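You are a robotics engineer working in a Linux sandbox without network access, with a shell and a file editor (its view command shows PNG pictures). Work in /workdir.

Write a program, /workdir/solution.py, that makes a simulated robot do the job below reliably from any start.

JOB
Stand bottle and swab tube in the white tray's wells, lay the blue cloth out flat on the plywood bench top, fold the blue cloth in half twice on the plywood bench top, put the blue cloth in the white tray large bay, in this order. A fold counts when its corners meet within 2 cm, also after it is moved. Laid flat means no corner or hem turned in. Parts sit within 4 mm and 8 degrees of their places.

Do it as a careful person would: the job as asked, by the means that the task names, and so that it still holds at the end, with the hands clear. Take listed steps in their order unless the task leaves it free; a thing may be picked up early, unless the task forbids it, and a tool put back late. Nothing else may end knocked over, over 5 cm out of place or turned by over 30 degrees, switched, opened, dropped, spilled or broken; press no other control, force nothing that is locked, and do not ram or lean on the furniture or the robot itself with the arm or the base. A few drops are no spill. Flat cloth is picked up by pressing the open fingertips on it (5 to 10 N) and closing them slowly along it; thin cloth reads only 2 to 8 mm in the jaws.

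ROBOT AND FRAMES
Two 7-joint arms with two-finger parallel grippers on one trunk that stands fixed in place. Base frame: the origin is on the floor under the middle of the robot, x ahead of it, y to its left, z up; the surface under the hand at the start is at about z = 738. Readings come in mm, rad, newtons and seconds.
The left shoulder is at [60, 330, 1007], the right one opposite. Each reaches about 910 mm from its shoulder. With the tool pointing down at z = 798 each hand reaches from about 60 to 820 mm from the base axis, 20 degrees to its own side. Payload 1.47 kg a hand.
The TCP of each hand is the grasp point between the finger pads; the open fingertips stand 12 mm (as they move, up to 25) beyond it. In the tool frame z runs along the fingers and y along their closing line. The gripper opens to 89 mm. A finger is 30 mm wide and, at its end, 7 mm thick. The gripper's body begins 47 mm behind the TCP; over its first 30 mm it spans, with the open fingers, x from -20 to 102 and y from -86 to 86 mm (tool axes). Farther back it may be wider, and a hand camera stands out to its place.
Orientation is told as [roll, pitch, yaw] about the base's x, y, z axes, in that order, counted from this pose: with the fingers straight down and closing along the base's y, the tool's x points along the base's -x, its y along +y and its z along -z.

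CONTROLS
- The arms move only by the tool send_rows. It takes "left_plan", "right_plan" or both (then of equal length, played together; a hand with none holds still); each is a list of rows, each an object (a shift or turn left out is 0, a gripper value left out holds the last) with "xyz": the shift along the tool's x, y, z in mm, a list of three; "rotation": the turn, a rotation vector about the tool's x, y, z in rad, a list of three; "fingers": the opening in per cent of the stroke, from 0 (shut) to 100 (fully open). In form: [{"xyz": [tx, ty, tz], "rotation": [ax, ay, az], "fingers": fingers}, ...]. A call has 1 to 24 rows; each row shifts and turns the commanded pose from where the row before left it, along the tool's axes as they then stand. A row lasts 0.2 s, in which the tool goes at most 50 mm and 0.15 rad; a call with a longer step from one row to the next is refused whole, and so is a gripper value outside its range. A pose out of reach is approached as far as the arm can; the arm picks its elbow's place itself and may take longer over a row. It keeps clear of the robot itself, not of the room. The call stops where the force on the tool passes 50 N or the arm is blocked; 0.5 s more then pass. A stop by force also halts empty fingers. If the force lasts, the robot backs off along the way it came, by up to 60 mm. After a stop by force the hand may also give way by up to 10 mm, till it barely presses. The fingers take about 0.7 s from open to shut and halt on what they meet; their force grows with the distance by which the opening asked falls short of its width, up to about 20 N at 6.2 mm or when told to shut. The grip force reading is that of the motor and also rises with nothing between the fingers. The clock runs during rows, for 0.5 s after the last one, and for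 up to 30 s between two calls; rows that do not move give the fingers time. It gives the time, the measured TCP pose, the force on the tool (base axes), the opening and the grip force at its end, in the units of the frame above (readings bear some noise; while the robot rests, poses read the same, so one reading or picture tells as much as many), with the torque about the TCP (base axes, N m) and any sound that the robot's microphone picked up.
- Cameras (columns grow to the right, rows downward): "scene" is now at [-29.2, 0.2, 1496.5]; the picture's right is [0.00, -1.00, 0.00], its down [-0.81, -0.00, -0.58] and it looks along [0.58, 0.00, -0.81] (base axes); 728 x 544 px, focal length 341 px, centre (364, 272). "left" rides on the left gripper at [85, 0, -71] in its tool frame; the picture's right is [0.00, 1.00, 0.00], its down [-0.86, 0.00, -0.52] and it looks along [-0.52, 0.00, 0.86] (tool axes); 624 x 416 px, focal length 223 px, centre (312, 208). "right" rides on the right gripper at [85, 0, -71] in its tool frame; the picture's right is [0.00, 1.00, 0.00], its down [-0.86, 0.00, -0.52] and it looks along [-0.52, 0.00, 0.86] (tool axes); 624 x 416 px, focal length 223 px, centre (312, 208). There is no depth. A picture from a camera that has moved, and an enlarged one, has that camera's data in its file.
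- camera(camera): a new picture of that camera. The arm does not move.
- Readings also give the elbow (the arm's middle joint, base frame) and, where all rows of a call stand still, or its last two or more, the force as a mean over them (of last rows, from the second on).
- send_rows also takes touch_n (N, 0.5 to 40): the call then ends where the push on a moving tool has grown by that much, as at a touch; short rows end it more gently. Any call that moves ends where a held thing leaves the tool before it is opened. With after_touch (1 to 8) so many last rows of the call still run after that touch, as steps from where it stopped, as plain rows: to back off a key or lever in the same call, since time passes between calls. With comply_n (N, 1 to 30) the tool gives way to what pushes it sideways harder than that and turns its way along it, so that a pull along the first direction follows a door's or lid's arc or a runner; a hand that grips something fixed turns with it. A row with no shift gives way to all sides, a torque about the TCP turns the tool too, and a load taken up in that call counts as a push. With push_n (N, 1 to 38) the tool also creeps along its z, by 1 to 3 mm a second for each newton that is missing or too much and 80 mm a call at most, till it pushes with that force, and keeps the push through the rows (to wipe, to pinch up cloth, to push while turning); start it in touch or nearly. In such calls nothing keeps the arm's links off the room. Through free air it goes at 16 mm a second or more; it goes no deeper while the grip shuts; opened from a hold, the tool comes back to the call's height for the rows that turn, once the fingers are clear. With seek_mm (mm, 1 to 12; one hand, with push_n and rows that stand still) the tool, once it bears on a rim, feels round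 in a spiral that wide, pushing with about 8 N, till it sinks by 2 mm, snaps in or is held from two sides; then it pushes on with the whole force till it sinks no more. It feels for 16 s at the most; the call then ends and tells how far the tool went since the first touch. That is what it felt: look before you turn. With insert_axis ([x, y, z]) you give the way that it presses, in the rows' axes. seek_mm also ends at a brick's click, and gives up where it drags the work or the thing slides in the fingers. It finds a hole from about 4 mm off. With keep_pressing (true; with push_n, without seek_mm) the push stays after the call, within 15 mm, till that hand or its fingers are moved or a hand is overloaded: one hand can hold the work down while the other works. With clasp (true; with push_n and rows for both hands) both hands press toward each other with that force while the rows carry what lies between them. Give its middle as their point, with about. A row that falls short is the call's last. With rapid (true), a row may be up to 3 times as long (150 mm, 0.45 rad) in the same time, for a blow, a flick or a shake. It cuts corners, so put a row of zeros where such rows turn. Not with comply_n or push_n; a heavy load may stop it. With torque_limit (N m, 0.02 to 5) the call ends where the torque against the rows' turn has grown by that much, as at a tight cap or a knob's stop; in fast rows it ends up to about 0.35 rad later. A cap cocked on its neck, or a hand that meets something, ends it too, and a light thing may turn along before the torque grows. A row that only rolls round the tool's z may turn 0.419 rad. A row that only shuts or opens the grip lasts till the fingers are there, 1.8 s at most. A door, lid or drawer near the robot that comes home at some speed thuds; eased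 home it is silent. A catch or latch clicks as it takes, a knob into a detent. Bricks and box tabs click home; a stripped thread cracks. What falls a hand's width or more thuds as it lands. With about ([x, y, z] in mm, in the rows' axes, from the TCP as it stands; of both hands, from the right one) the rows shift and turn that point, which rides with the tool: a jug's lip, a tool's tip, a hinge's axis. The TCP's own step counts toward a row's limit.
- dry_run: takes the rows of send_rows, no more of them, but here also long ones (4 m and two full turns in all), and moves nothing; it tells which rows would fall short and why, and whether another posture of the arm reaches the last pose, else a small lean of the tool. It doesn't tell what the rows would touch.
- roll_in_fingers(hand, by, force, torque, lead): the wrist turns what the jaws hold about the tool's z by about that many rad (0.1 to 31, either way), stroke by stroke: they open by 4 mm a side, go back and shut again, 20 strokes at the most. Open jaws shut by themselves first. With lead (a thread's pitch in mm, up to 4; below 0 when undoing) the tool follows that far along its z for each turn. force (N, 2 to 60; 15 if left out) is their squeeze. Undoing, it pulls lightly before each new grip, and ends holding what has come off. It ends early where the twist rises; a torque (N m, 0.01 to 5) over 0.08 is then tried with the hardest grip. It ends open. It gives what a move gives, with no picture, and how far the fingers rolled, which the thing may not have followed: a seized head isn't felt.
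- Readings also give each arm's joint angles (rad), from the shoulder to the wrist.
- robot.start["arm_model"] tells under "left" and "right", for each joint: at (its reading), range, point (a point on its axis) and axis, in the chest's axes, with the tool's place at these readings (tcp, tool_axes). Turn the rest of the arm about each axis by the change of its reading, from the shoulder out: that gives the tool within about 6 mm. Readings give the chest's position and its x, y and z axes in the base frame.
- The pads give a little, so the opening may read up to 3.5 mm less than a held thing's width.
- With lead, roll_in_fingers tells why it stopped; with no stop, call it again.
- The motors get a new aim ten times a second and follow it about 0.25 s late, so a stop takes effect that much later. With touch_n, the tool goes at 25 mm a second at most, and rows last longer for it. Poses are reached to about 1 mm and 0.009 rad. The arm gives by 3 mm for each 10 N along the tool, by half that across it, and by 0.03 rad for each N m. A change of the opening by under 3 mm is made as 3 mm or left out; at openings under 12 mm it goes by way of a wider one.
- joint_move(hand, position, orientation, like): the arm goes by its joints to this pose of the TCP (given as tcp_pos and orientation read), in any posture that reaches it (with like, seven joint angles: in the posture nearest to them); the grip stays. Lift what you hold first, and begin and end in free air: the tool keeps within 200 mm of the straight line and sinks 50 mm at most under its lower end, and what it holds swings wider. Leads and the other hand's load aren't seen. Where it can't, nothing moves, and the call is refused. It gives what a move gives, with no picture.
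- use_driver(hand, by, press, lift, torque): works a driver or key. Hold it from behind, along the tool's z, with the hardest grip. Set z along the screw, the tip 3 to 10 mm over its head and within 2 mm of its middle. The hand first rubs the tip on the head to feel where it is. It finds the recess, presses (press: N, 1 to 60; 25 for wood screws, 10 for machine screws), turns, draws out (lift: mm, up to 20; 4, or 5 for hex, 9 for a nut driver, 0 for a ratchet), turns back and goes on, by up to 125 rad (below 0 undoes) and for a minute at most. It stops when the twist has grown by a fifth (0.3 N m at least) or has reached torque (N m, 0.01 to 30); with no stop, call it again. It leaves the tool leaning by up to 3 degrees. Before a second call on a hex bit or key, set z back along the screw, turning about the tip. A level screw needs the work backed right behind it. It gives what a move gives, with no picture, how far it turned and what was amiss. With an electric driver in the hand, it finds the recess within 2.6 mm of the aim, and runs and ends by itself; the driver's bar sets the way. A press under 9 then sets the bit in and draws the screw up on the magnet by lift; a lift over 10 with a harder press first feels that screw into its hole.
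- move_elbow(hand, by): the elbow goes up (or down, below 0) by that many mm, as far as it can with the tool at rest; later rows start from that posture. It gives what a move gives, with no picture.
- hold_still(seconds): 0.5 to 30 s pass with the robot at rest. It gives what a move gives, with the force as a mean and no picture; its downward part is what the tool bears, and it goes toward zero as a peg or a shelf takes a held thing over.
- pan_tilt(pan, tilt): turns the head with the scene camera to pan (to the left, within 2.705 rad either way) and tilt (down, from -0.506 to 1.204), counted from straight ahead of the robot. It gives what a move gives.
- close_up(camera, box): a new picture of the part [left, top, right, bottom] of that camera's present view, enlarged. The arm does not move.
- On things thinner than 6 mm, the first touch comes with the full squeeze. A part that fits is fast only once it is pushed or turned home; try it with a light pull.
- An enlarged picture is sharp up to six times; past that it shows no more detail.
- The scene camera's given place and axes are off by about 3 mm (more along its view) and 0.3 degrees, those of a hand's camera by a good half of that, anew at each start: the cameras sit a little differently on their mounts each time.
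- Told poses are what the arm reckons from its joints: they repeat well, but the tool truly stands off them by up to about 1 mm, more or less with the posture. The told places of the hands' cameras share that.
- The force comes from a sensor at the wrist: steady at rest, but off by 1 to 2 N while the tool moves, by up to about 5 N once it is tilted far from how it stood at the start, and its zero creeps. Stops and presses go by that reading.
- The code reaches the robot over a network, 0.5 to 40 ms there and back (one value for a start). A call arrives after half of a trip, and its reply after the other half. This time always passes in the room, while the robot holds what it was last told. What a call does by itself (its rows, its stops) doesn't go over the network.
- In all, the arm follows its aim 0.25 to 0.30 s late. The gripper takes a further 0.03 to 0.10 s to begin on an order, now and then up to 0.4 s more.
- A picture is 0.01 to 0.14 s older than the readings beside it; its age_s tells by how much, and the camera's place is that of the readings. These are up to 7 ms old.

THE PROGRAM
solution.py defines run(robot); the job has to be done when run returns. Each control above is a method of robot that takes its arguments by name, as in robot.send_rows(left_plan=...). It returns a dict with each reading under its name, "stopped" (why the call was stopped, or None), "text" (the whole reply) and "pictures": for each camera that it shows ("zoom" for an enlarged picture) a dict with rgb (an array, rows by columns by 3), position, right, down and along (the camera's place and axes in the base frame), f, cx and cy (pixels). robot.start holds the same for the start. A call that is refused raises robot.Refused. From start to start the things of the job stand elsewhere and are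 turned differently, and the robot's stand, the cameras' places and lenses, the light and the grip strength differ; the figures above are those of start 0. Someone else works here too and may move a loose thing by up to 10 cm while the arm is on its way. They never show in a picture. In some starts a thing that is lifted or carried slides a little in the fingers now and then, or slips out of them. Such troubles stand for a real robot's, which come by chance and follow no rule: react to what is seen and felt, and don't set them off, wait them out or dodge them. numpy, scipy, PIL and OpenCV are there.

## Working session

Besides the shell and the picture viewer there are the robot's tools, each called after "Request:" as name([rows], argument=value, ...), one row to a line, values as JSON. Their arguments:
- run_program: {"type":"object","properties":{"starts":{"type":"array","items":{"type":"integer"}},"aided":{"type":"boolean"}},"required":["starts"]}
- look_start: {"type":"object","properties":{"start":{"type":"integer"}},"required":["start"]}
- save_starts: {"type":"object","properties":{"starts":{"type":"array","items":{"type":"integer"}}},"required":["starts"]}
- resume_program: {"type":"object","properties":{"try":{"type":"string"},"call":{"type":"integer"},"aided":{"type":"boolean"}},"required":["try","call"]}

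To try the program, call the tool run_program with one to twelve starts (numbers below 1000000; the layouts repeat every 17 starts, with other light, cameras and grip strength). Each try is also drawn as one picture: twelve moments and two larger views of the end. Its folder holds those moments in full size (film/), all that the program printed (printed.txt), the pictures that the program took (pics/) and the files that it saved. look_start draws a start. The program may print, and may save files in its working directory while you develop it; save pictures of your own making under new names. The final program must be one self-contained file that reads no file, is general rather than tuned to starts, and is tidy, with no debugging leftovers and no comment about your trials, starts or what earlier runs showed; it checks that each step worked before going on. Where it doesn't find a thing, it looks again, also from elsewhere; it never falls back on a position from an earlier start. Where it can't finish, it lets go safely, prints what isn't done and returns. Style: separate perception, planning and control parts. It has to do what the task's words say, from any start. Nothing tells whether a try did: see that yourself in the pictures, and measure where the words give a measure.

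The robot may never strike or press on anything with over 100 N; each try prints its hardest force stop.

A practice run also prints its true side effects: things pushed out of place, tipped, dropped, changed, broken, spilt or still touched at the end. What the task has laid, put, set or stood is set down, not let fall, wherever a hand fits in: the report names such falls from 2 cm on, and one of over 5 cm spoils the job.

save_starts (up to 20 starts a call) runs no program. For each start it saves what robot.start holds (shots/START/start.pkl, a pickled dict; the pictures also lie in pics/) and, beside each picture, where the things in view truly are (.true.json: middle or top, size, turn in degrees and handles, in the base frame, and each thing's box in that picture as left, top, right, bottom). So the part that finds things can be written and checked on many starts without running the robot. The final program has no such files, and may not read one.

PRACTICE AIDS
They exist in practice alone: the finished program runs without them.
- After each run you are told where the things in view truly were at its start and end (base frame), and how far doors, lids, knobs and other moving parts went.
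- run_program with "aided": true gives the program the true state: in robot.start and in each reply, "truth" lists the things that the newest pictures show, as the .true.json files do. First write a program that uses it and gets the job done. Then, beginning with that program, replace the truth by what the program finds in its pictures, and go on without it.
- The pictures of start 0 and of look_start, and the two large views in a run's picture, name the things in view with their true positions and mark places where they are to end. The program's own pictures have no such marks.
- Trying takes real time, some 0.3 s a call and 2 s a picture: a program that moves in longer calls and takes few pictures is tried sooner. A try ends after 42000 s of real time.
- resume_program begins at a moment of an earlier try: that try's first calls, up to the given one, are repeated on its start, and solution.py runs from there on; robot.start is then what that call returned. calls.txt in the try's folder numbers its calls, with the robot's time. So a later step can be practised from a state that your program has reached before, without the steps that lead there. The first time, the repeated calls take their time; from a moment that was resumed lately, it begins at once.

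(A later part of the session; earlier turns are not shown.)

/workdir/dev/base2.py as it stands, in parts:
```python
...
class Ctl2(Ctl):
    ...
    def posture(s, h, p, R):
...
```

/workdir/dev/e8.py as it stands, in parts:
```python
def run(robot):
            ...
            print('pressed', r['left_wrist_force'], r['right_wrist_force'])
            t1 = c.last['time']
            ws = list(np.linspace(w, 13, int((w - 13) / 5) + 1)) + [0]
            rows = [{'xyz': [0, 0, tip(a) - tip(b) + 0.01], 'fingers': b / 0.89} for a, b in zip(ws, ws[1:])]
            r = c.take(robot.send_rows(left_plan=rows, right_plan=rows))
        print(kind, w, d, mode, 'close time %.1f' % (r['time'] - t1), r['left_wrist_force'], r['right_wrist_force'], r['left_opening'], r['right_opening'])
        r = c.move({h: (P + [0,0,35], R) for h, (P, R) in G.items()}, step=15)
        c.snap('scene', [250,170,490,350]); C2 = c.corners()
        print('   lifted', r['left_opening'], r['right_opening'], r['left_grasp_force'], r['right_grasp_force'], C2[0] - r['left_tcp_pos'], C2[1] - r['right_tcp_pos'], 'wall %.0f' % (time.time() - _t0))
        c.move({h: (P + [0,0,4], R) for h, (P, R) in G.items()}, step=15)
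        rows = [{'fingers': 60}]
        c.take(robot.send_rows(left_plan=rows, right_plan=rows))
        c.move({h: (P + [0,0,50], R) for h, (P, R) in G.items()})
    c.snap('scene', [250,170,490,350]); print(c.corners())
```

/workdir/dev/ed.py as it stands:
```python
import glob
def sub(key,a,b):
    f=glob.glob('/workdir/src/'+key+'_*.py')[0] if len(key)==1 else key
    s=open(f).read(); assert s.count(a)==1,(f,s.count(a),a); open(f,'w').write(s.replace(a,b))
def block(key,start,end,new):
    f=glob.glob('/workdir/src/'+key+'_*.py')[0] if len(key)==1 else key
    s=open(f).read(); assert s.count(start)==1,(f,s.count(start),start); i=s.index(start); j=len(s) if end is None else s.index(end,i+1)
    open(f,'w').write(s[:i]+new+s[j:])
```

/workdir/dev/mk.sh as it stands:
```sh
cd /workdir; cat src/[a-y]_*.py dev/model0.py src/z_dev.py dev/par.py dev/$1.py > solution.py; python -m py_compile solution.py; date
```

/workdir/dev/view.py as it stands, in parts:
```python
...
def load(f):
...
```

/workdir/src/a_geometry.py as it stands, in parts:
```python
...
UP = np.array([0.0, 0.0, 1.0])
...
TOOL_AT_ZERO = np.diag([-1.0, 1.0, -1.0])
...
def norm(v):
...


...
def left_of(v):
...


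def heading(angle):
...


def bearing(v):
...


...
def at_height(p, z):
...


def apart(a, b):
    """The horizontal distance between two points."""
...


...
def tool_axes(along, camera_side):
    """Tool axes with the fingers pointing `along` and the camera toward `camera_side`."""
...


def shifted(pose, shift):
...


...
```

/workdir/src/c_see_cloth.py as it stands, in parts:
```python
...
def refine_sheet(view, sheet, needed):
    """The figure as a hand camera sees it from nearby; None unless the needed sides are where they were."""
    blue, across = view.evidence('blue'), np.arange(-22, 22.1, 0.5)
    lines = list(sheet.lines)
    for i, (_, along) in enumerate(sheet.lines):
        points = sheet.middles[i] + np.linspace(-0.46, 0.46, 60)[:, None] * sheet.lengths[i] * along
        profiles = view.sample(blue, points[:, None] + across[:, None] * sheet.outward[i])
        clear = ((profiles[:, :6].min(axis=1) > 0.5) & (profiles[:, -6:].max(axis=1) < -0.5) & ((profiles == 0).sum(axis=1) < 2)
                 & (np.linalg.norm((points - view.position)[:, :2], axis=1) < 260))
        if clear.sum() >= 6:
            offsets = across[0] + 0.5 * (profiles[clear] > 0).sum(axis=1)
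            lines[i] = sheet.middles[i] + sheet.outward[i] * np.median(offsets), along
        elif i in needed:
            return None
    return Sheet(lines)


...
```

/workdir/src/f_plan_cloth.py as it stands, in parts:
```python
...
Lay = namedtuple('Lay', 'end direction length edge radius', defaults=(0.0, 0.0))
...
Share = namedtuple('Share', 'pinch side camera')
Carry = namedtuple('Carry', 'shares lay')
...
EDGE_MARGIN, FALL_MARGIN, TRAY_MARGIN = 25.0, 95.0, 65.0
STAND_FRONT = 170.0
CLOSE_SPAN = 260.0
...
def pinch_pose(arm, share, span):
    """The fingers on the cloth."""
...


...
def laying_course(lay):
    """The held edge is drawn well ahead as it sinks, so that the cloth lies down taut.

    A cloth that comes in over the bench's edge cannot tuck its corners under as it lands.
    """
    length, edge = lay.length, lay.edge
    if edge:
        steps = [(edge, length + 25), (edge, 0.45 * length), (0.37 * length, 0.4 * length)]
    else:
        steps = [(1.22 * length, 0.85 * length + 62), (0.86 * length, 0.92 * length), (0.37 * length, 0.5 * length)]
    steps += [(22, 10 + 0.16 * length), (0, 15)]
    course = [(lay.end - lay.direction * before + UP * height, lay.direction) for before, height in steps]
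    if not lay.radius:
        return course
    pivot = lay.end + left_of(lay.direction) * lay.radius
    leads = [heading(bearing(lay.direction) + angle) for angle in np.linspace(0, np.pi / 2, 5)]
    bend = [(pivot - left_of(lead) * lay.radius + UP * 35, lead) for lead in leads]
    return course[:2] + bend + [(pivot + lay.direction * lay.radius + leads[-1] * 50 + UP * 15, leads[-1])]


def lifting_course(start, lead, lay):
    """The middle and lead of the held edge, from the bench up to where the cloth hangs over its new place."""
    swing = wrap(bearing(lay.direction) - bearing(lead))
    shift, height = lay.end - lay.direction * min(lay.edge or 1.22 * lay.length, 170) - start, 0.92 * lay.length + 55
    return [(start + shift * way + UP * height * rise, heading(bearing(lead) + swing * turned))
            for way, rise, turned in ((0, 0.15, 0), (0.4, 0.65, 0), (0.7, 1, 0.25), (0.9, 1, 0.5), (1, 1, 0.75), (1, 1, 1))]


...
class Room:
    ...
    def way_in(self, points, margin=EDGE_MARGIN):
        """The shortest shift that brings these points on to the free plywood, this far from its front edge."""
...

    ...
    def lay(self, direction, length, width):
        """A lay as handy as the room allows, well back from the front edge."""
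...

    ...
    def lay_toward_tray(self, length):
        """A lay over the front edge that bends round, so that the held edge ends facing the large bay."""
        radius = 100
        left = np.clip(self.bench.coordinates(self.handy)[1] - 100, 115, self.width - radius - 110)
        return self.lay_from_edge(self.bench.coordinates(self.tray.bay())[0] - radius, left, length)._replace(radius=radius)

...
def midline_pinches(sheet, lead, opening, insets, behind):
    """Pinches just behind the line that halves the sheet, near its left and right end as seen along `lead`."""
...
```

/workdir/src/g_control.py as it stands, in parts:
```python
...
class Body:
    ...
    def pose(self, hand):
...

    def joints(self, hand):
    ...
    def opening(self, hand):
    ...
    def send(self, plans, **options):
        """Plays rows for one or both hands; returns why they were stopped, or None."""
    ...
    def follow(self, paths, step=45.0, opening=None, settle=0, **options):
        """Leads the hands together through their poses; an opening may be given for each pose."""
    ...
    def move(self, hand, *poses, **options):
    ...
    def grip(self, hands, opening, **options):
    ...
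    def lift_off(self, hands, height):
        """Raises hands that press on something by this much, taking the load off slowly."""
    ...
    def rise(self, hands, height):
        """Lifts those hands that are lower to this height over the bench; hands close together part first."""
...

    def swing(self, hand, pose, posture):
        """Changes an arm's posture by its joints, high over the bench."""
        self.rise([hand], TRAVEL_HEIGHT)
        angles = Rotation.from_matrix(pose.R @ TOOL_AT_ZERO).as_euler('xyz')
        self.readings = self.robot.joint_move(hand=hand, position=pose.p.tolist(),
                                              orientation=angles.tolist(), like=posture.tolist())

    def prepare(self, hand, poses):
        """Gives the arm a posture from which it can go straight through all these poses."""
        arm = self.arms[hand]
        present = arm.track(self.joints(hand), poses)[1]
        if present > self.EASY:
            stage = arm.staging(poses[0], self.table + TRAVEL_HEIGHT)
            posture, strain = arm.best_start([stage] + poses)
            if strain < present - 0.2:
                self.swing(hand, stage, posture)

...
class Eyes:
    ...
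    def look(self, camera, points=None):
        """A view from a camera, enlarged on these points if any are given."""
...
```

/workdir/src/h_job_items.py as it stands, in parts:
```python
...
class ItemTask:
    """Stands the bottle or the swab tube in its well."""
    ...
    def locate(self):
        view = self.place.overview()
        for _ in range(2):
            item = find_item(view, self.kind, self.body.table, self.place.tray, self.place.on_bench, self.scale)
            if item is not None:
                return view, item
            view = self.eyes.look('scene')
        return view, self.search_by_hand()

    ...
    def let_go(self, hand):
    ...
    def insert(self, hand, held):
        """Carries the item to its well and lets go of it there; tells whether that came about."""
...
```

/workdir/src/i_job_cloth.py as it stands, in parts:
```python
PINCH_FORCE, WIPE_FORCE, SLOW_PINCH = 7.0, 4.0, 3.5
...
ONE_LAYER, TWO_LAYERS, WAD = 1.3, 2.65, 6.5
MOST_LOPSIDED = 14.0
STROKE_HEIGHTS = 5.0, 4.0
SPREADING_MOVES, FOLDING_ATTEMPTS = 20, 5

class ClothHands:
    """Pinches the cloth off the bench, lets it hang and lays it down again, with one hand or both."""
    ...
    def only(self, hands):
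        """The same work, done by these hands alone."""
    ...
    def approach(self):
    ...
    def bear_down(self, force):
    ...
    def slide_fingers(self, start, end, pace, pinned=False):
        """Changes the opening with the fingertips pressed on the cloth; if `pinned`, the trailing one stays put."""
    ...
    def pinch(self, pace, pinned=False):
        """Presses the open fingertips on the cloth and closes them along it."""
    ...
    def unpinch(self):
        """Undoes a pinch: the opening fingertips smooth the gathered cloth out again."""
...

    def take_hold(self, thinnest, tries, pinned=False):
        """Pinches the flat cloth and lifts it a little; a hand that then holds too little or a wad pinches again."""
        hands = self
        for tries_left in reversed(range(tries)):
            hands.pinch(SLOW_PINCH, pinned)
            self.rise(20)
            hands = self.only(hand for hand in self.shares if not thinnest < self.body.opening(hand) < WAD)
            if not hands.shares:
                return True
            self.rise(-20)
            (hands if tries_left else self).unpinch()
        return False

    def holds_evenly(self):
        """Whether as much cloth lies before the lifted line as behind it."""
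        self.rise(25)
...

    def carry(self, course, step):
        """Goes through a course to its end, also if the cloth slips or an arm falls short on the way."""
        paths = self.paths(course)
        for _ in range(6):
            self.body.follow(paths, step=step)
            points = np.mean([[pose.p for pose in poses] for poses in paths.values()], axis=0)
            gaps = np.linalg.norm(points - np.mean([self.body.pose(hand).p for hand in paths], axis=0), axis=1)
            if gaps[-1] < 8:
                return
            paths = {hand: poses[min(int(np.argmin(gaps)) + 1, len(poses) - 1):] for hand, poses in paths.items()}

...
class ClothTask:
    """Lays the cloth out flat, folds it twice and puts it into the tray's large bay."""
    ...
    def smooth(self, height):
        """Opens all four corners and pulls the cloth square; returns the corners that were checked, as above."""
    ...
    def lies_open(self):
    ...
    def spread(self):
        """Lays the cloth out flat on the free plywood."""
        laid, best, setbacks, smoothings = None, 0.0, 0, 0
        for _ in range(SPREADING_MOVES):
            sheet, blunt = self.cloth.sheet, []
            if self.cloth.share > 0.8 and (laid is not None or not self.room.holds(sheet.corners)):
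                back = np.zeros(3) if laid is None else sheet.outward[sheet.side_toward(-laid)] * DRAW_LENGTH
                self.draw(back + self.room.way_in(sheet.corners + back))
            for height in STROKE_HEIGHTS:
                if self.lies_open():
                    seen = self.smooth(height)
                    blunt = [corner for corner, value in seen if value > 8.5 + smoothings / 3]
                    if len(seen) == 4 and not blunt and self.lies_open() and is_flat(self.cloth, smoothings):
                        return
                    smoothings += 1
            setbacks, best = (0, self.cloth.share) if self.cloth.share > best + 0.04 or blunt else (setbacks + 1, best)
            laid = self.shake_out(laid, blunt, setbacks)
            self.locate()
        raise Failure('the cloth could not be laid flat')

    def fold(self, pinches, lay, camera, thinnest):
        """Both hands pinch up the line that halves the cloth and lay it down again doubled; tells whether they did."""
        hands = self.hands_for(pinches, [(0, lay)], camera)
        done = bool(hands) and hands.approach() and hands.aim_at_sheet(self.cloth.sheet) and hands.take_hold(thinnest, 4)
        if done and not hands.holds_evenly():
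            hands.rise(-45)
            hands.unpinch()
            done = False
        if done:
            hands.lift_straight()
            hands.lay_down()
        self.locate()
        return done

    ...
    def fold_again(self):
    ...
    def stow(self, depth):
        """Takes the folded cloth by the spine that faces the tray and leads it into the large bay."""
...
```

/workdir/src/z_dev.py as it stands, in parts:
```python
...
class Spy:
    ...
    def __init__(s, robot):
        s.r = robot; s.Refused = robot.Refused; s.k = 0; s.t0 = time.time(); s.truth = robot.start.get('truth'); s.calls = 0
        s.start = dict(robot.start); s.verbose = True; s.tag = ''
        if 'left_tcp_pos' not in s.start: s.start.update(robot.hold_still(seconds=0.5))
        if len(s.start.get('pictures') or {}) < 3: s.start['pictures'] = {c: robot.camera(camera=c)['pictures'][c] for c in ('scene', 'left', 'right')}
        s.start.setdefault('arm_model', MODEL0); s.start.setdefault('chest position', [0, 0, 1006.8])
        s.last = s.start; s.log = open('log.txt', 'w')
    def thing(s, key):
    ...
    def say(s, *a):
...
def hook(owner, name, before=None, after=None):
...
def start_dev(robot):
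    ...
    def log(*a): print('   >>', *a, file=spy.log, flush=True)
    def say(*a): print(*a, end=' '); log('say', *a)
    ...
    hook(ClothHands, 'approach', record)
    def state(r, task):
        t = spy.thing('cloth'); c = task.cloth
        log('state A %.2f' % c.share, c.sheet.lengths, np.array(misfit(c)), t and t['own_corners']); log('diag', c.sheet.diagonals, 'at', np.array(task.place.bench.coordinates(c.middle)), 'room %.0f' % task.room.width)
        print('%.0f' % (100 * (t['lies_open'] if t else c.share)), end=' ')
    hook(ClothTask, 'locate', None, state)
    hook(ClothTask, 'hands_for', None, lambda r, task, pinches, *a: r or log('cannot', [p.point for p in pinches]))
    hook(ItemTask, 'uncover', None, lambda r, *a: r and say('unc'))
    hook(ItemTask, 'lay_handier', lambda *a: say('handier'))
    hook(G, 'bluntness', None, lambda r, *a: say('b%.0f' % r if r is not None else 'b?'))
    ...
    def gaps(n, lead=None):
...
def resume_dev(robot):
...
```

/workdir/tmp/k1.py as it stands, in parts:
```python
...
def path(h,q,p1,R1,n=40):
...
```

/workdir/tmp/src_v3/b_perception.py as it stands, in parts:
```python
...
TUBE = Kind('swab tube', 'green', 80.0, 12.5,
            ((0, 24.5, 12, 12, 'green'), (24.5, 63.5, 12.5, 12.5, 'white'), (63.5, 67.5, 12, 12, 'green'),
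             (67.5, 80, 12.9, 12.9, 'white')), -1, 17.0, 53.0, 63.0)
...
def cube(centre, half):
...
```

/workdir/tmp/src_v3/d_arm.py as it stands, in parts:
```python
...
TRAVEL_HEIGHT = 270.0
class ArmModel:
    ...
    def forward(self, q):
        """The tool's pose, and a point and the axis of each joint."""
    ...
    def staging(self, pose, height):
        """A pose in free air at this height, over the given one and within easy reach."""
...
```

View /workdir/tmp/a.png

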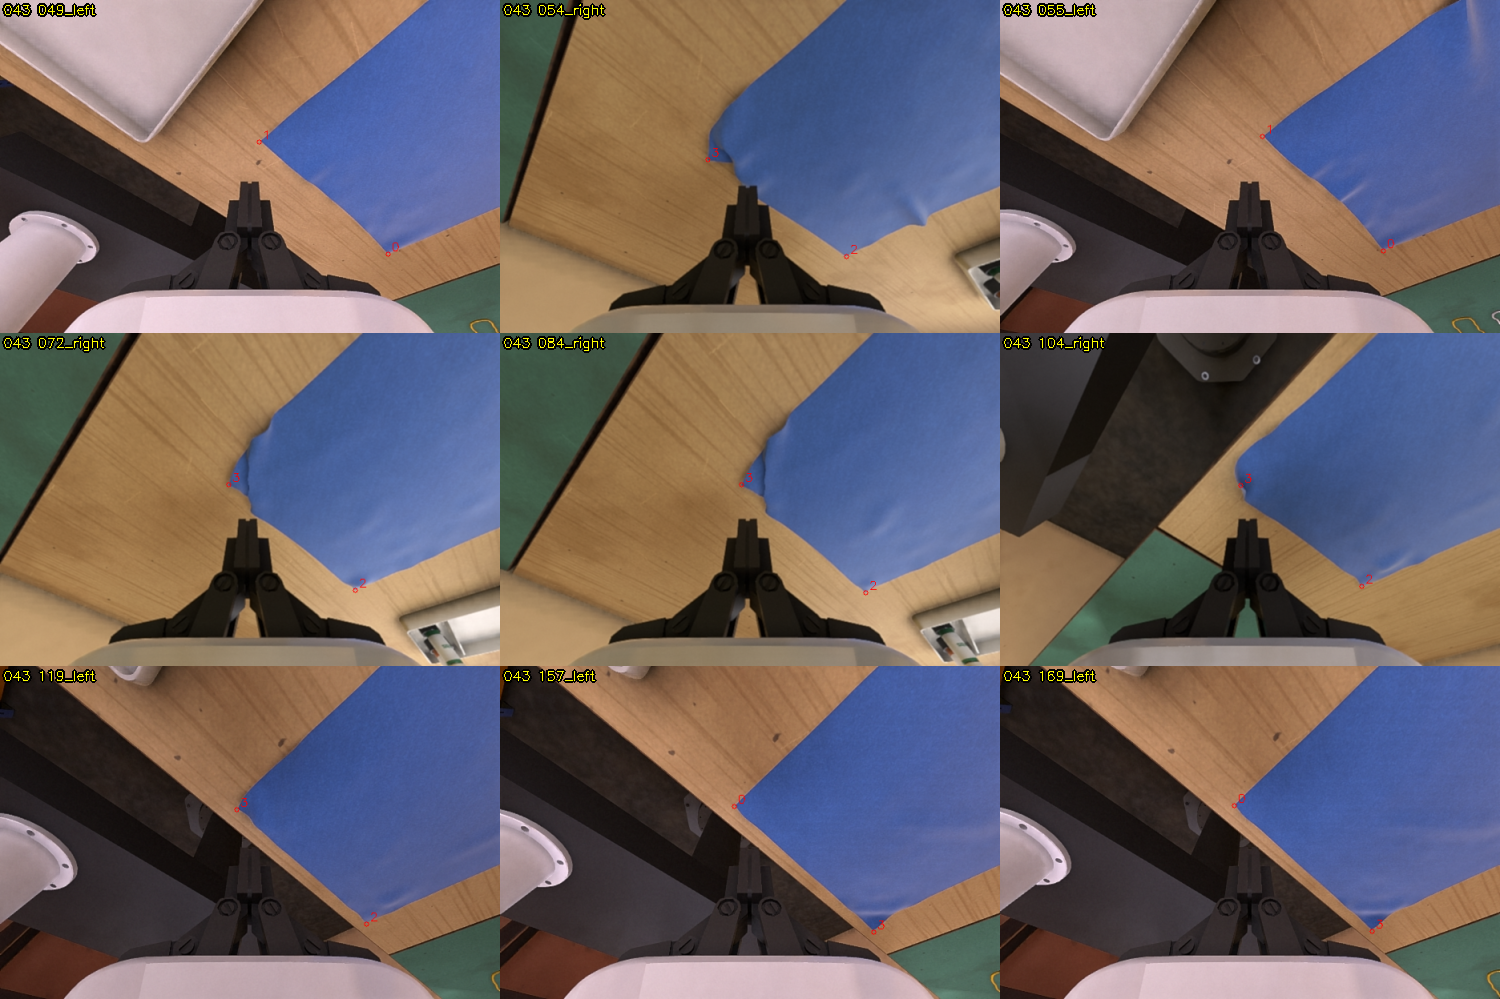

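```bash
cd /workdir && python - <<'E'
import sys; sys.path.insert(0,'dev')
from ed import *
block('c',"        clear = ((profiles[:, :6]","        elif i in needed:","""        counts = (profiles > 0).sum(axis=1)
        beyond = np.take_along_axis(profiles, np.minimum(counts[:, None] + np.arange(4, 9), len(across) - 1), axis=1)
        clear = ((profiles[:, :6].min(axis=1) > 0.5) & (beyond.max(axis=1) < -0.5)
                 & (np.linalg.norm((points - view.position)[:, :2], axis=1) < 260))
        if clear.sum() >= 6:
            lines[i] = sheet.middles[i] + sheet.outward[i] * (across[0] + 0.5 * np.median(counts[clear])), along
""")
block('g',"    def swing(self","    def prepare(",'''    def go_by_joints(self, hand, pose, posture):
        """Tells whether the arm found a way to this pose and posture."""
        angles = Rotation.from_matrix(pose.R @ TOOL_AT_ZERO).as_euler('xyz')
        try:
            self.readings = self.robot.joint_move(hand=hand, position=pose.p.tolist(),
                                                  orientation=angles.tolist(), like=posture.tolist())
        except self.robot.Refused:
            return False
        return True

    def swing(self, hand, pose, posture):
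        """Changes an arm's posture by its joints, high over the bench, and in several goes if need be."""
        arm = self.arms[hand]
        self.rise([hand], TRAVEL_HEIGHT)
        for share in (0, 0.5, 0.3, 0.7):
            partway = self.joints(hand) + share * (posture - self.joints(hand))
            if share:
                self.go_by_joints(hand, arm.staging(arm.forward(partway)[0], self.table + TRAVEL_HEIGHT), partway)
            if self.go_by_joints(hand, pose, posture):
                return

''')
sub('i','''            hands.pinch(SLOW_PINCH, pinned)
            self.rise(20)
            hands = self.only(hand for hand in self.shares if not thinnest < self.body.opening(hand) < WAD)
            if not hands.shares:
                return True
            self.rise(-20)
            (hands if tries_left else self).unpinch()
''','''            hands.pinch(SLOW_PINCH, pinned)
            if not amiss():
                self.rise(20)
                if not amiss():
                    return True
                self.lower(20)
            hands = self.only(amiss())
            (hands if tries_left else self).unpinch()
''')
sub('i','''        hands = self
        for tries_left''','''        def amiss():
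            return [hand for hand in self.shares if not thinnest < self.body.opening(hand) < WAD]

        hands = self
        for tries_left''')
sub('i','''    def carry(self, course, step):''','''    def lower(self, depth):
        """Sets the hands back on the bench."""
        self.body.follow({hand: [shifted(self.body.pose(hand), -UP * (depth - 4))] for hand in self.shares}, step=5, touch_n=4)

    def carry(self, course, step):''')
sub('i','hands.rise(-45)','hands.lower(43)')
sub('i','STROKE_HEIGHTS = 5.0, 4.0\n','')
sub('i','''            for height in STROKE_HEIGHTS:
                if self.lies_open():
                    seen = self.smooth(height)''','''            for _ in range(2):
                if self.lies_open():
                    seen = self.smooth(5.5 if blunt else 7)''')
sub('i',"self.room.way_in(sheet.corners + back))","self.room.way_in(sheet.corners + back, EDGE_MARGIN + 8))")
block('f',"    pivot = lay.end + left_of(lay.direction) * lay.radius","\n\ndef lifting_course",'''    pivot = lay.end + left_of(lay.direction) * lay.radius - lay.direction * TRAIL
    leads = [heading(bearing(lay.direction) + angle) for angle in np.linspace(0, np.pi / 2, 5)]
    bend = [(pivot - left_of(lead) * lay.radius + lead * TRAIL + UP * BEND, lead) for lead in leads]
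    return course[:2] + bend + [(at_height(bend[-1][0], lay.end[2] + 15) + leads[-1] * RUN_OUT, leads[-1])]
''')
sub('f','STAND_FRONT = 170.0','TRAIL, RUN_OUT, BEND = 90.0, 100.0, 35\nSTAND_FRONT = 170.0')
sub('f',"115, self.width - radius - 110)","115, self.width - radius - TRAIL - RUN_OUT - 50)")
sub('z',"    hook(ItemTask, 'lay_handier'","    hook(Body, 'go_by_joints', None, lambda r, b, hand, pose, q: r or (say('REFUSED'), log(hand, b.joints(hand), q, b.pose(hand).p, pose.p)))\n    hook(ItemTask, 'lay_handier'")
E
cat > dev/x11.py <<'E'
def run(robot):
    spy, place = resume_dev(robot); task = ClothTask(place); ahead = place.bench.ahead
    spy.layer = np.array([0.0, 0.01, 1.02, 1.03])
    task.locate(); gaps(1, ahead)
    task.fold_again(); task.stow(30)
E
cat > dev/x13.py <<'E'
def run(robot):
    spy, place = resume_dev(robot)
    print(ItemTask(place, TUBE).run())
E
sh dev/mk.sh x11
```

```text
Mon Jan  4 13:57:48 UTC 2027
```

Request:
resume_program(try="035_start2", call=271, aided=true)

```text
start 2: the program ran to its end; ended at 610 s after 59 calls; force stops 0; side effects: none; picture: runs/044_start2/film.png
truly, at the start (base frame, mm): orange cleaner bottle middle [427.0, -161.0, 760.0], turned -85.0 degrees; green swab tube middle [424.0, -218.0, 754.0], turned -91.0 degrees; blue cloth middle [579.0, -156.0, 762.0], its own corners [[704.0, -212.0, 742.0], [654.0, -131.0, 742.0], [504.0, -99.0, 742.0], [529.0, -219.0, 753.0]], 28% lying open; plywood bench top top [659.0, 296.0, 742.0], turned -86.0 degrees; white tray large bay top [421.0, 378.0, 745.0], turned -86.0 degrees; white cleaning tray middle [457.0, 381.0, 756.0], turned -86.0 degrees
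truly, at the end (base frame, mm): orange cleaner bottle middle [561.0, 439.0, 804.0], turned -54.0 degrees; green swab tube middle [569.0, 336.0, 785.0], turned -62.0 degrees; blue cloth middle [418.0, 375.0, 748.0], its own corners [[346.0, 286.0, 751.0], [346.0, 289.0, 746.0], [337.0, 299.0, 746.0], [350.0, 290.0, 752.0]], 26% lying open; plywood bench top top [659.0, 296.0, 742.0], turned -86.0 degrees; white tray large bay top [421.0, 378.0, 745.0], turned -86.0 degrees; white cleaning tray middle [457.0, 380.0, 756.0], turned -86.0 degrees
50 G1 (-2 8) (-10 14) fold2 un(l2.3) o 3.2 3.6 e-1 e6 27 G2=31 stow o 4.0 26 G3=17
```

```bash
cd /workdir && cat > dev/x14.py <<'E'
def run(robot):
    spy, place = resume_dev(robot); task = ClothTask(place); ahead = place.bench.ahead
    spy.layer = np.array([0.0, 0.01, 1.02, 1.03])
    def show(tag, lead, hands):
        mid = np.mean([place.body.pose(h).p for h in hands.shares], axis=0)
        spy.tag = '_t'; place.eyes.look('scene', cube(mid - UP * 60, 140)); spy.tag = ''
        o = np.array(spy.thing('cloth')['own_corners']); q = o[np.argsort(spy.layer)]; q = q - q[0]
        print(tag, *['(%.0f %.0f %.0f)' % (-v @ lead, v @ left_of(lead), v[2]) for v in q[1:]], end=' ')
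    def flat(r, hands, *a):
        spy.tag = '_t'; place.eyes.look('left'); spy.tag = ''; gaps(1, ahead)
    hook(ClothHands, 'unpinch', None, flat); hook(ClothHands, 'pinch', None, flat)
    def lay_down(self):
        course = laying_course(self.lay)
        for a, b in ((0, 1), (1, 3), (3, 5), (5, 7), (7, 8)):
            self.carry(course[a:b], 25); show('@%d' % b, course[b - 1][1], self)
        self.let_go(60)
    ClothHands.lay_down = lay_down
    task.locate(); gaps(1, ahead)
    task.fold_again()
E
sh dev/mk.sh x14; grep offsets runs/044_start2/log.txt
```

```text
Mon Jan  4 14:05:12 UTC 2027
   >> offsets (21 -14 -3) (27 -7 8) (25 -14 10)
   >> offsets (11 -8 0) (14 -8 5) (10 -12 6)
```

Request:
resume_program(try="035_start2", call=271, aided=true)

```text
start 2: the program ran to its end; ended at 565 s after 39 calls; force stops 0; side effects: none; picture: runs/045_start2/film.png
truly, at the start (base frame, mm): orange cleaner bottle middle [427.0, -161.0, 760.0], turned -85.0 degrees; green swab tube middle [424.0, -218.0, 754.0], turned -91.0 degrees; blue cloth middle [579.0, -156.0, 762.0], its own corners [[704.0, -212.0, 742.0], [654.0, -131.0, 742.0], [504.0, -99.0, 742.0], [529.0, -219.0, 753.0]], 28% lying open; plywood bench top top [659.0, 296.0, 742.0], turned -86.0 degrees; white tray large bay top [421.0, 378.0, 745.0], turned -86.0 degrees; white cleaning tray middle [457.0, 381.0, 756.0], turned -86.0 degrees
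truly, at the end (base frame, mm): orange cleaner bottle middle [561.0, 439.0, 804.0], turned -54.0 degrees; green swab tube middle [569.0, 336.0, 785.0], turned -62.0 degrees; blue cloth middle [438.0, -4.0, 746.0], its own corners [[383.0, -160.0, 747.0], [343.0, 122.0, 748.0], [348.0, 128.0, 748.0], [380.0, -150.0, 744.0]], 42% lying open; plywood bench top top [659.0, 296.0, 742.0], turned -86.0 degrees; white tray large bay top [421.0, 378.0, 745.0], turned -86.0 degrees; white cleaning tray middle [457.0, 380.0, 756.0], turned -86.0 degrees
50 G1 (-2 8) (-10 14) fold2 G1 (-4 3) (5 16) un(l2.0) G1 (-4 3) (1 11) G1 (-4 4) (2 13) o 2.9 3.6 e-17 un(l2.9 r3.6) G1 (-5 6) (2 10) 42
```

```bash
cd /workdir; python dev/view.py 3 500 runs/045_start2/snap*_t.pkl $(ls runs/045_start2/snap* | tail -1)
```

```text
(no output)
```

View /workdir/tmp/a.png

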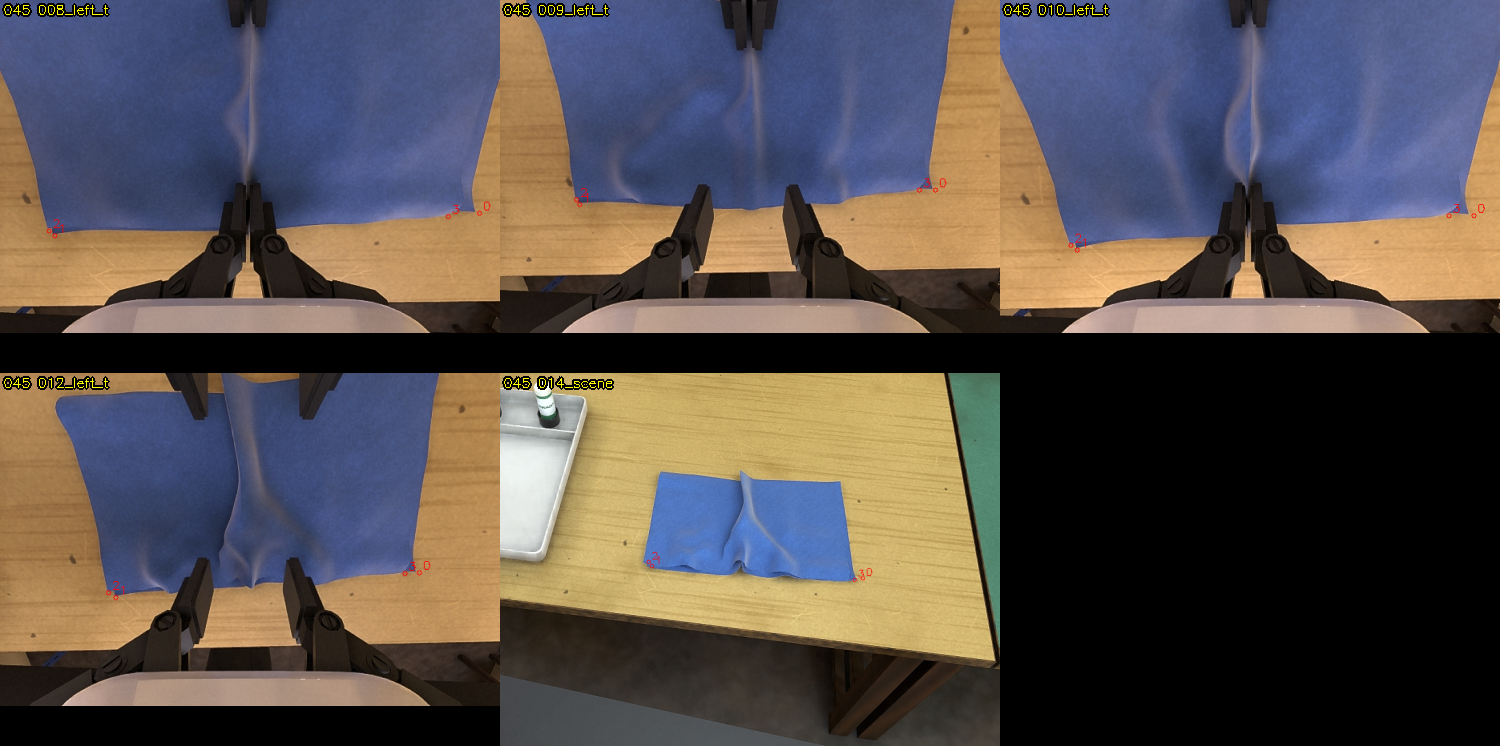

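```bash
cd /workdir && python - <<'E'
import sys,glob; sys.path.insert(0,'dev')
import view, numpy as np
for f in sorted(glob.glob('runs/045_start2/snap*'))[5:12]:
    d=view.load(f); t=[t for t in d['truth'] if 'cloth' in t['name']][0]
    print(f[-16:], [c[:2] for c in t['own_corners']], t['top_z'], d['state']['left_tcp_pos'], d['state']['right_tcp_pos'])
from ed import *
s=open('dev/x14.py').read()
s=s.replace("    task.locate(); gaps(1, ahead)\n","""    def take_hold(self, thinnest, tries, pinned=False):
        self.pinch(SLOW_PINCH); body = self.body
        for k in range(3):
            print([body.opening(h) for h in self.shares], end=' ')
            hands = self.only([h for h in self.shares if body.opening(h) < thinnest])
            if not hands.shares: break
            hands.opening = 28
            body.lift_off(hands.shares, 7); body.grip(hands.shares, hands.opening); hands.bear_down(7)
            hands.slide_fingers(hands.opening, 12, SLOW_PINCH)
            body.send({hand: [{'xyz': [0, 0, -0.25 * PINCH_FORCE]}, {'xyz': [0, 0, -0.01]}, {'fingers': 0}] for hand in hands.shares}); flat(0, hands)
        self.rise(20); print([body.opening(h) for h in self.shares], end=' ')
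        return True
    ClothHands.take_hold = take_hold
    task.locate(); gaps(1, ahead)
""")
open('dev/x15.py','w').write('MOST_LOPSIDED = 40\n'+s)
E
sh dev/mk.sh x15
```

```text
snap006_left.pkl [[375.0, -178.0], [350.0, 152.0], [359.0, 167.0], [376.0, -170.0]] 765.0 [374.4, 1.5, 855.9] [505.3, 9.7, 857.0]
nap007_right.pkl [[375.0, -178.0], [350.0, 152.0], [359.0, 167.0], [376.0, -170.0]] 765.0 [374.4, 1.5, 855.9] [505.3, 9.7, 857.0]
ap008_left_t.pkl [[387.0, -169.0], [351.0, 140.0], [355.0, 143.0], [381.0, -153.0]] 768.0 [381.1, -4.0, 771.4] [510.0, 3.9, 770.9]
ap009_left_t.pkl [[391.0, -171.0], [359.0, 149.0], [363.0, 152.0], [389.0, -160.0]] 766.0 [380.8, -3.6, 805.5] [510.1, 3.9, 770.9]
ap010_left_t.pkl [[384.0, -166.0], [340.0, 125.0], [344.0, 129.0], [381.0, -153.0]] 768.0 [380.9, -3.4, 771.4] [510.0, 3.9, 770.9]
snap011_left.pkl [[379.0, -154.0], [339.0, 111.0], [342.0, 115.0], [375.0, -140.0]] 810.0 [379.4, -2.8, 813.9] [509.3, 1.7, 811.7]
ap012_left_t.pkl [[383.0, -160.0], [343.0, 122.0], [348.0, 128.0], [380.0, -150.0]] 779.0 [384.6, -2.9, 807.1] [504.2, 1.2, 805.0]
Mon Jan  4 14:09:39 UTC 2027
```

Request:
resume_program(try="035_start2", call=271, aided=true)

```text
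start 2: the program ran to its end; ended at 560 s after 40 calls; force stops 0; side effects: none; picture: runs/046_start2/film.png
truly, at the start (base frame, mm): orange cleaner bottle middle [427.0, -161.0, 760.0], turned -85.0 degrees; green swab tube middle [424.0, -218.0, 754.0], turned -91.0 degrees; blue cloth middle [579.0, -156.0, 762.0], its own corners [[704.0, -212.0, 742.0], [654.0, -131.0, 742.0], [504.0, -99.0, 742.0], [529.0, -219.0, 753.0]], 28% lying open; plywood bench top top [659.0, 296.0, 742.0], turned -86.0 degrees; white tray large bay top [421.0, 378.0, 745.0], turned -86.0 degrees; white cleaning tray middle [457.0, 381.0, 756.0], turned -86.0 degrees
truly, at the end (base frame, mm): orange cleaner bottle middle [561.0, 439.0, 804.0], turned -54.0 degrees; green swab tube middle [569.0, 336.0, 785.0], turned -62.0 degrees; blue cloth middle [366.0, 82.0, 746.0], its own corners [[358.0, -36.0, 748.0], [360.0, -34.0, 742.0], [279.0, 4.0, 742.0], [282.0, 5.0, 743.0]], 29% lying open; plywood bench top top [659.0, 296.0, 742.0], turned -86.0 degrees; white tray large bay top [421.0, 378.0, 745.0], turned -86.0 degrees; white cleaning tray middle [457.0, 380.0, 756.0], turned -86.0 degrees
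50 G1 (-2 8) (-10 14) fold2 G1 (-4 3) (4 14) [2.9, 3.6] [2.3, 3.6] e-8 e3 @1 (27 -90 -38) (49 -80 -46) (39 -0 4) @3 (7 -93 -35) (30 -74 -43) (20 -7 2) @5 (47 -72 7) (60 -62 20) (2 -1 8) @7 (50 -74 0) (52 -71 5) (0 -3 1) @8 (44 -78 0) (46 -76 6) (-1 -3 1) 29 G2=89
```

```bash
cd /workdir; python dev/view.py 3 500 runs/046_start2/snap*_t.pkl $(ls runs/046_start2/snap* | tail -1)
```

```text
(no output)
```

View /workdir/tmp/a.png

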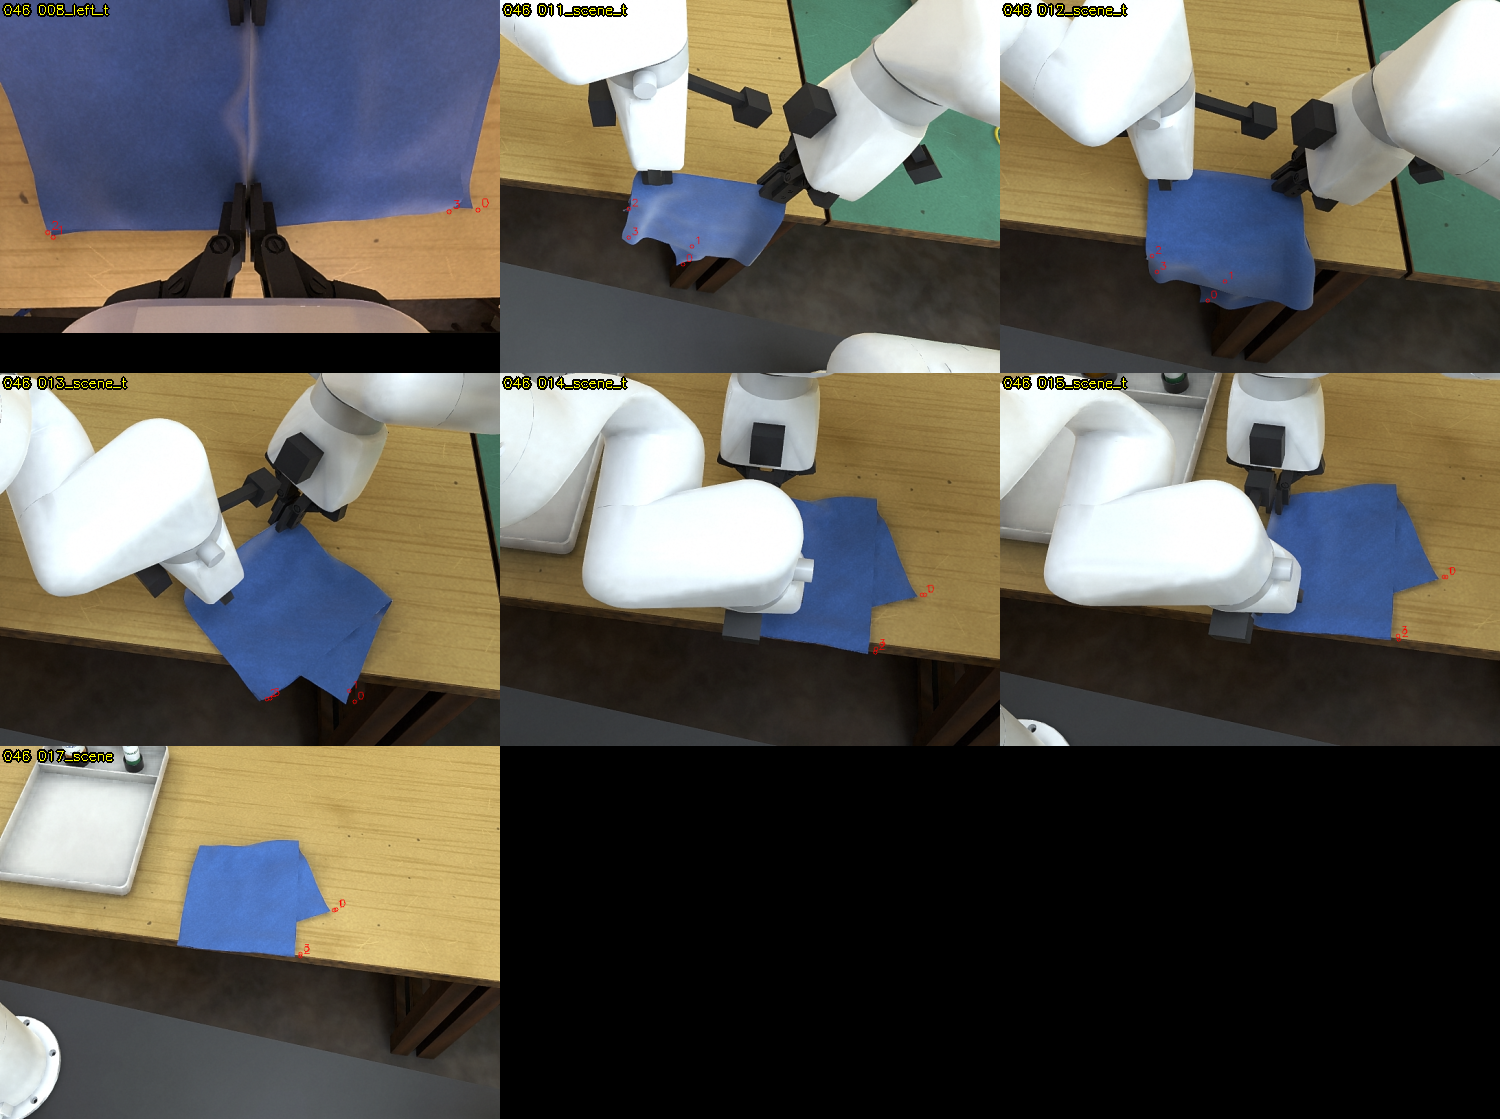

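```bash
cd /workdir && python - <<'E'
import sys; sys.path.insert(0,'dev')
from ed import *
sub('f'," - lay.direction * TRAIL\n","\n")
sub('dev/x15.py',"""            if not hands.shares: break
""","""            if not hands.shares:
                self.rise(20); print([body.opening(h) for h in self.shares], end=' ')
                hands = self.only([h for h in self.shares if body.opening(h) < thinnest])
                if not hands.shares: return True
                self.lower(20)
""")
E
sh dev/mk.sh x15
```

```text
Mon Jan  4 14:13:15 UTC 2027
```

Request:
resume_program(try="035_start2", call=271, aided=true)

```text
start 2: the program ran to its end; ended at 596 s after 57 calls; force stops 0; side effects: none; picture: runs/047_start2/film.png
truly, at the start (base frame, mm): orange cleaner bottle middle [427.0, -161.0, 760.0], turned -85.0 degrees; green swab tube middle [424.0, -218.0, 754.0], turned -91.0 degrees; blue cloth middle [579.0, -156.0, 762.0], its own corners [[704.0, -212.0, 742.0], [654.0, -131.0, 742.0], [504.0, -99.0, 742.0], [529.0, -219.0, 753.0]], 28% lying open; plywood bench top top [659.0, 296.0, 742.0], turned -86.0 degrees; white tray large bay top [421.0, 378.0, 745.0], turned -86.0 degrees; white cleaning tray middle [457.0, 381.0, 756.0], turned -86.0 degrees
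truly, at the end (base frame, mm): orange cleaner bottle middle [561.0, 439.0, 804.0], turned -54.0 degrees; green swab tube middle [569.0, 336.0, 785.0], turned -62.0 degrees; blue cloth middle [446.0, 99.0, 748.0], its own corners [[457.0, -26.0, 749.0], [455.0, -22.0, 742.0], [331.0, 52.0, 742.0], [347.0, 42.0, 744.0]], 30% lying open; plywood bench top top [659.0, 296.0, 742.0], turned -86.0 degrees; white tray large bay top [421.0, 378.0, 745.0], turned -86.0 degrees; white cleaning tray middle [457.0, 380.0, 756.0], turned -86.0 degrees
50 G1 (-2 8) (-10 14) fold2 G1 (-3 3) (5 15) [2.3, 3.6] G1 (9 -11) (10 21) [2.3, 3.6] G1 (15 -20) (18 37) [2.3, 3.6] G1 (19 -31) (28 61) [2.9, 3.6] e-16 e8 @1 (-21 -123 -76) (-4 -110 -86) (35 -17 -8) @3 (83 -115 -13) (93 -116 8) (8 -10 2) @5 (92 -109 0) (97 -111 7) (9 -10 2) @7 (94 -108 0) (98 -110 8) (10 -10 2) @8 (83 -118 0) (87 -121 7) (9 -12 3) 30 G2=148
```

Request:
resume_program(try="033_start9", call=360, aided=true)

```text
start 9: the program ran to its end; ended at 738 s after 52 calls; force stops 0; side effects: none; picture: runs/048_start9/film.png
truly, at the start (base frame, mm): orange cleaner bottle middle [377.0, -159.0, 764.0], turned -95.0 degrees; green swab tube middle [368.0, -230.0, 758.0], turned -112.0 degrees; blue cloth middle [539.0, -197.0, 766.0], its own corners [[655.0, -269.0, 746.0], [617.0, -182.0, 746.0], [471.0, -121.0, 750.0], [481.0, -253.0, 752.0]], 28% lying open; plywood bench top top [683.0, 240.0, 745.0], turned -94.0 degrees; white tray large bay top [458.0, 355.0, 749.0], turned -94.0 degrees; white cleaning tray middle [495.0, 353.0, 760.0], turned -94.0 degrees
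truly, at the end (base frame, mm): orange cleaner bottle middle [609.0, 398.0, 809.0], turned -80.0 degrees; green swab tube middle [597.0, 294.0, 790.0], turned -66.0 degrees; blue cloth middle [445.0, 71.0, 750.0], its own corners [[406.0, -26.0, 746.0], [362.0, -14.0, 747.0], [364.0, -15.0, 746.0], [364.0, 10.0, 747.0]], 27% lying open; plywood bench top top [683.0, 240.0, 745.0], turned -94.0 degrees; white tray large bay top [456.0, 360.0, 749.0], turned -96.0 degrees; white cleaning tray middle [493.0, 356.0, 760.0], turned -96.0 degrees; test monitor middle [649.0, -659.0, 842.0], turned -94.0 degrees
53 G1 (-1 -23) (36 16) fold2 G1 (-0 -27) (41 15) [3.1, 2.1] G1 (1 -27) (43 10) [2.9, 2.3] G1 (-0 -28) (43 11) [2.9, 2.9] [2.9, 2.9] e2 e0 @1 (25 2 -27) (37 -49 -37) (25 -3 -25) @3 (25 -1 0) (42 -49 0) (32 -4 0) @5 (25 -1 0) (41 -49 0) (32 -3 0) @7 (25 -1 0) (41 -48 0) (32 -4 0) @8 (24 -2 -1) (32 -45 -1) (24 -0 0) 27 G2=55
```

```bash
cd /workdir; python dev/view.py 4 380 runs/047_start2/snap*_t.pkl $(ls runs/047_start2/snap* | tail -1)
```

```text
(no output)
```

View /workdir/tmp/a.png

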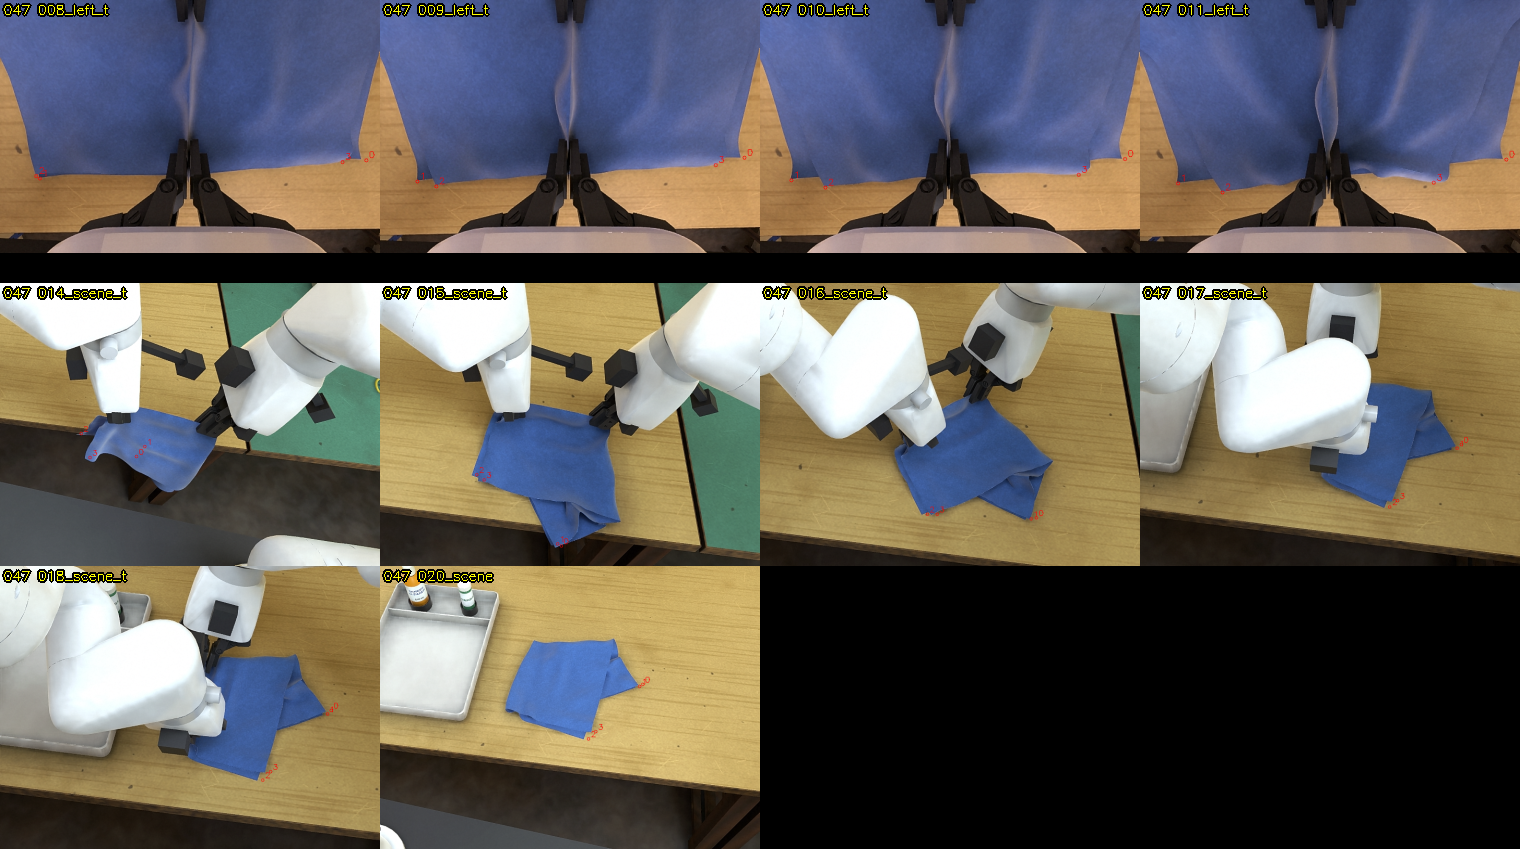

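```bash
cd /workdir && cat > dev/x16.py <<'E'
def run(robot):
    global pinching_axes, PINCH_FORCE
    spy, place = resume_dev(robot); task = ClothTask(place); ahead = place.bench.ahead; left = left_of(ahead); body = place.body
    task.locate(); sheet = task.cloth.sheet
    def widths():
        spy.tag = '_t'; place.eyes.look('left'); spy.tag = ''
        o = np.array(spy.thing('cloth')['own_corners']); return np.array([apart(o[2], o[3]), apart(o[0], o[1])])
    for k, (off, tilt, force, opening, inset, pace) in enumerate(TRIALS):
        def pinching_axes(share, lead, span):
            outward = left_of(lead) * share.side
            return tool_axes(-UP * np.cos(tilt) - outward * np.sin(tilt), outward * share.camera)
        PINCH_FORCE = force
        p = midline_pinches(sheet, left, opening, (inset, 20), 2 - off)[0]
        hands = ClothHands(place, Carry({'left': Share(p, 1, -1)}, Lay(p.point, left, 0)))
        if k == 0: hands.approach()
        body.move('left', shifted(pinch_pose(body.arms['left'], hands.shares['left'], 0), UP * 40), opening=opening)
        w = widths(); hands.pinch(pace); a = body.opening('left'); g = w - widths(); hands.rise(20)
        print('\n', (off, tilt, force, opening, inset, pace), 'gather', g, a, body.opening('left'), end=' ')
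        hands.lower(20); hands.unpinch()
TRIALS = [(0, 0, 7, 46, 25, 3.5), (83, 0, 7, 46, 25, 3.5), (-83, 0, 7, 46, 25, 3.5), (0, 0.22, 7, 46, 25, 3.5), (83, 0.22, 7, 46, 25, 3.5), (-83, 0.22, 7, 46, 25, 3.5), (0, 0, 7, 46, 25, 3.5), (83, 0, 7, 46, 25, 3.5), (-83, 0, 7, 46, 25, 3.5)]
E
sh dev/mk.sh x16
```

```text
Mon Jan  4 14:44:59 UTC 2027
```

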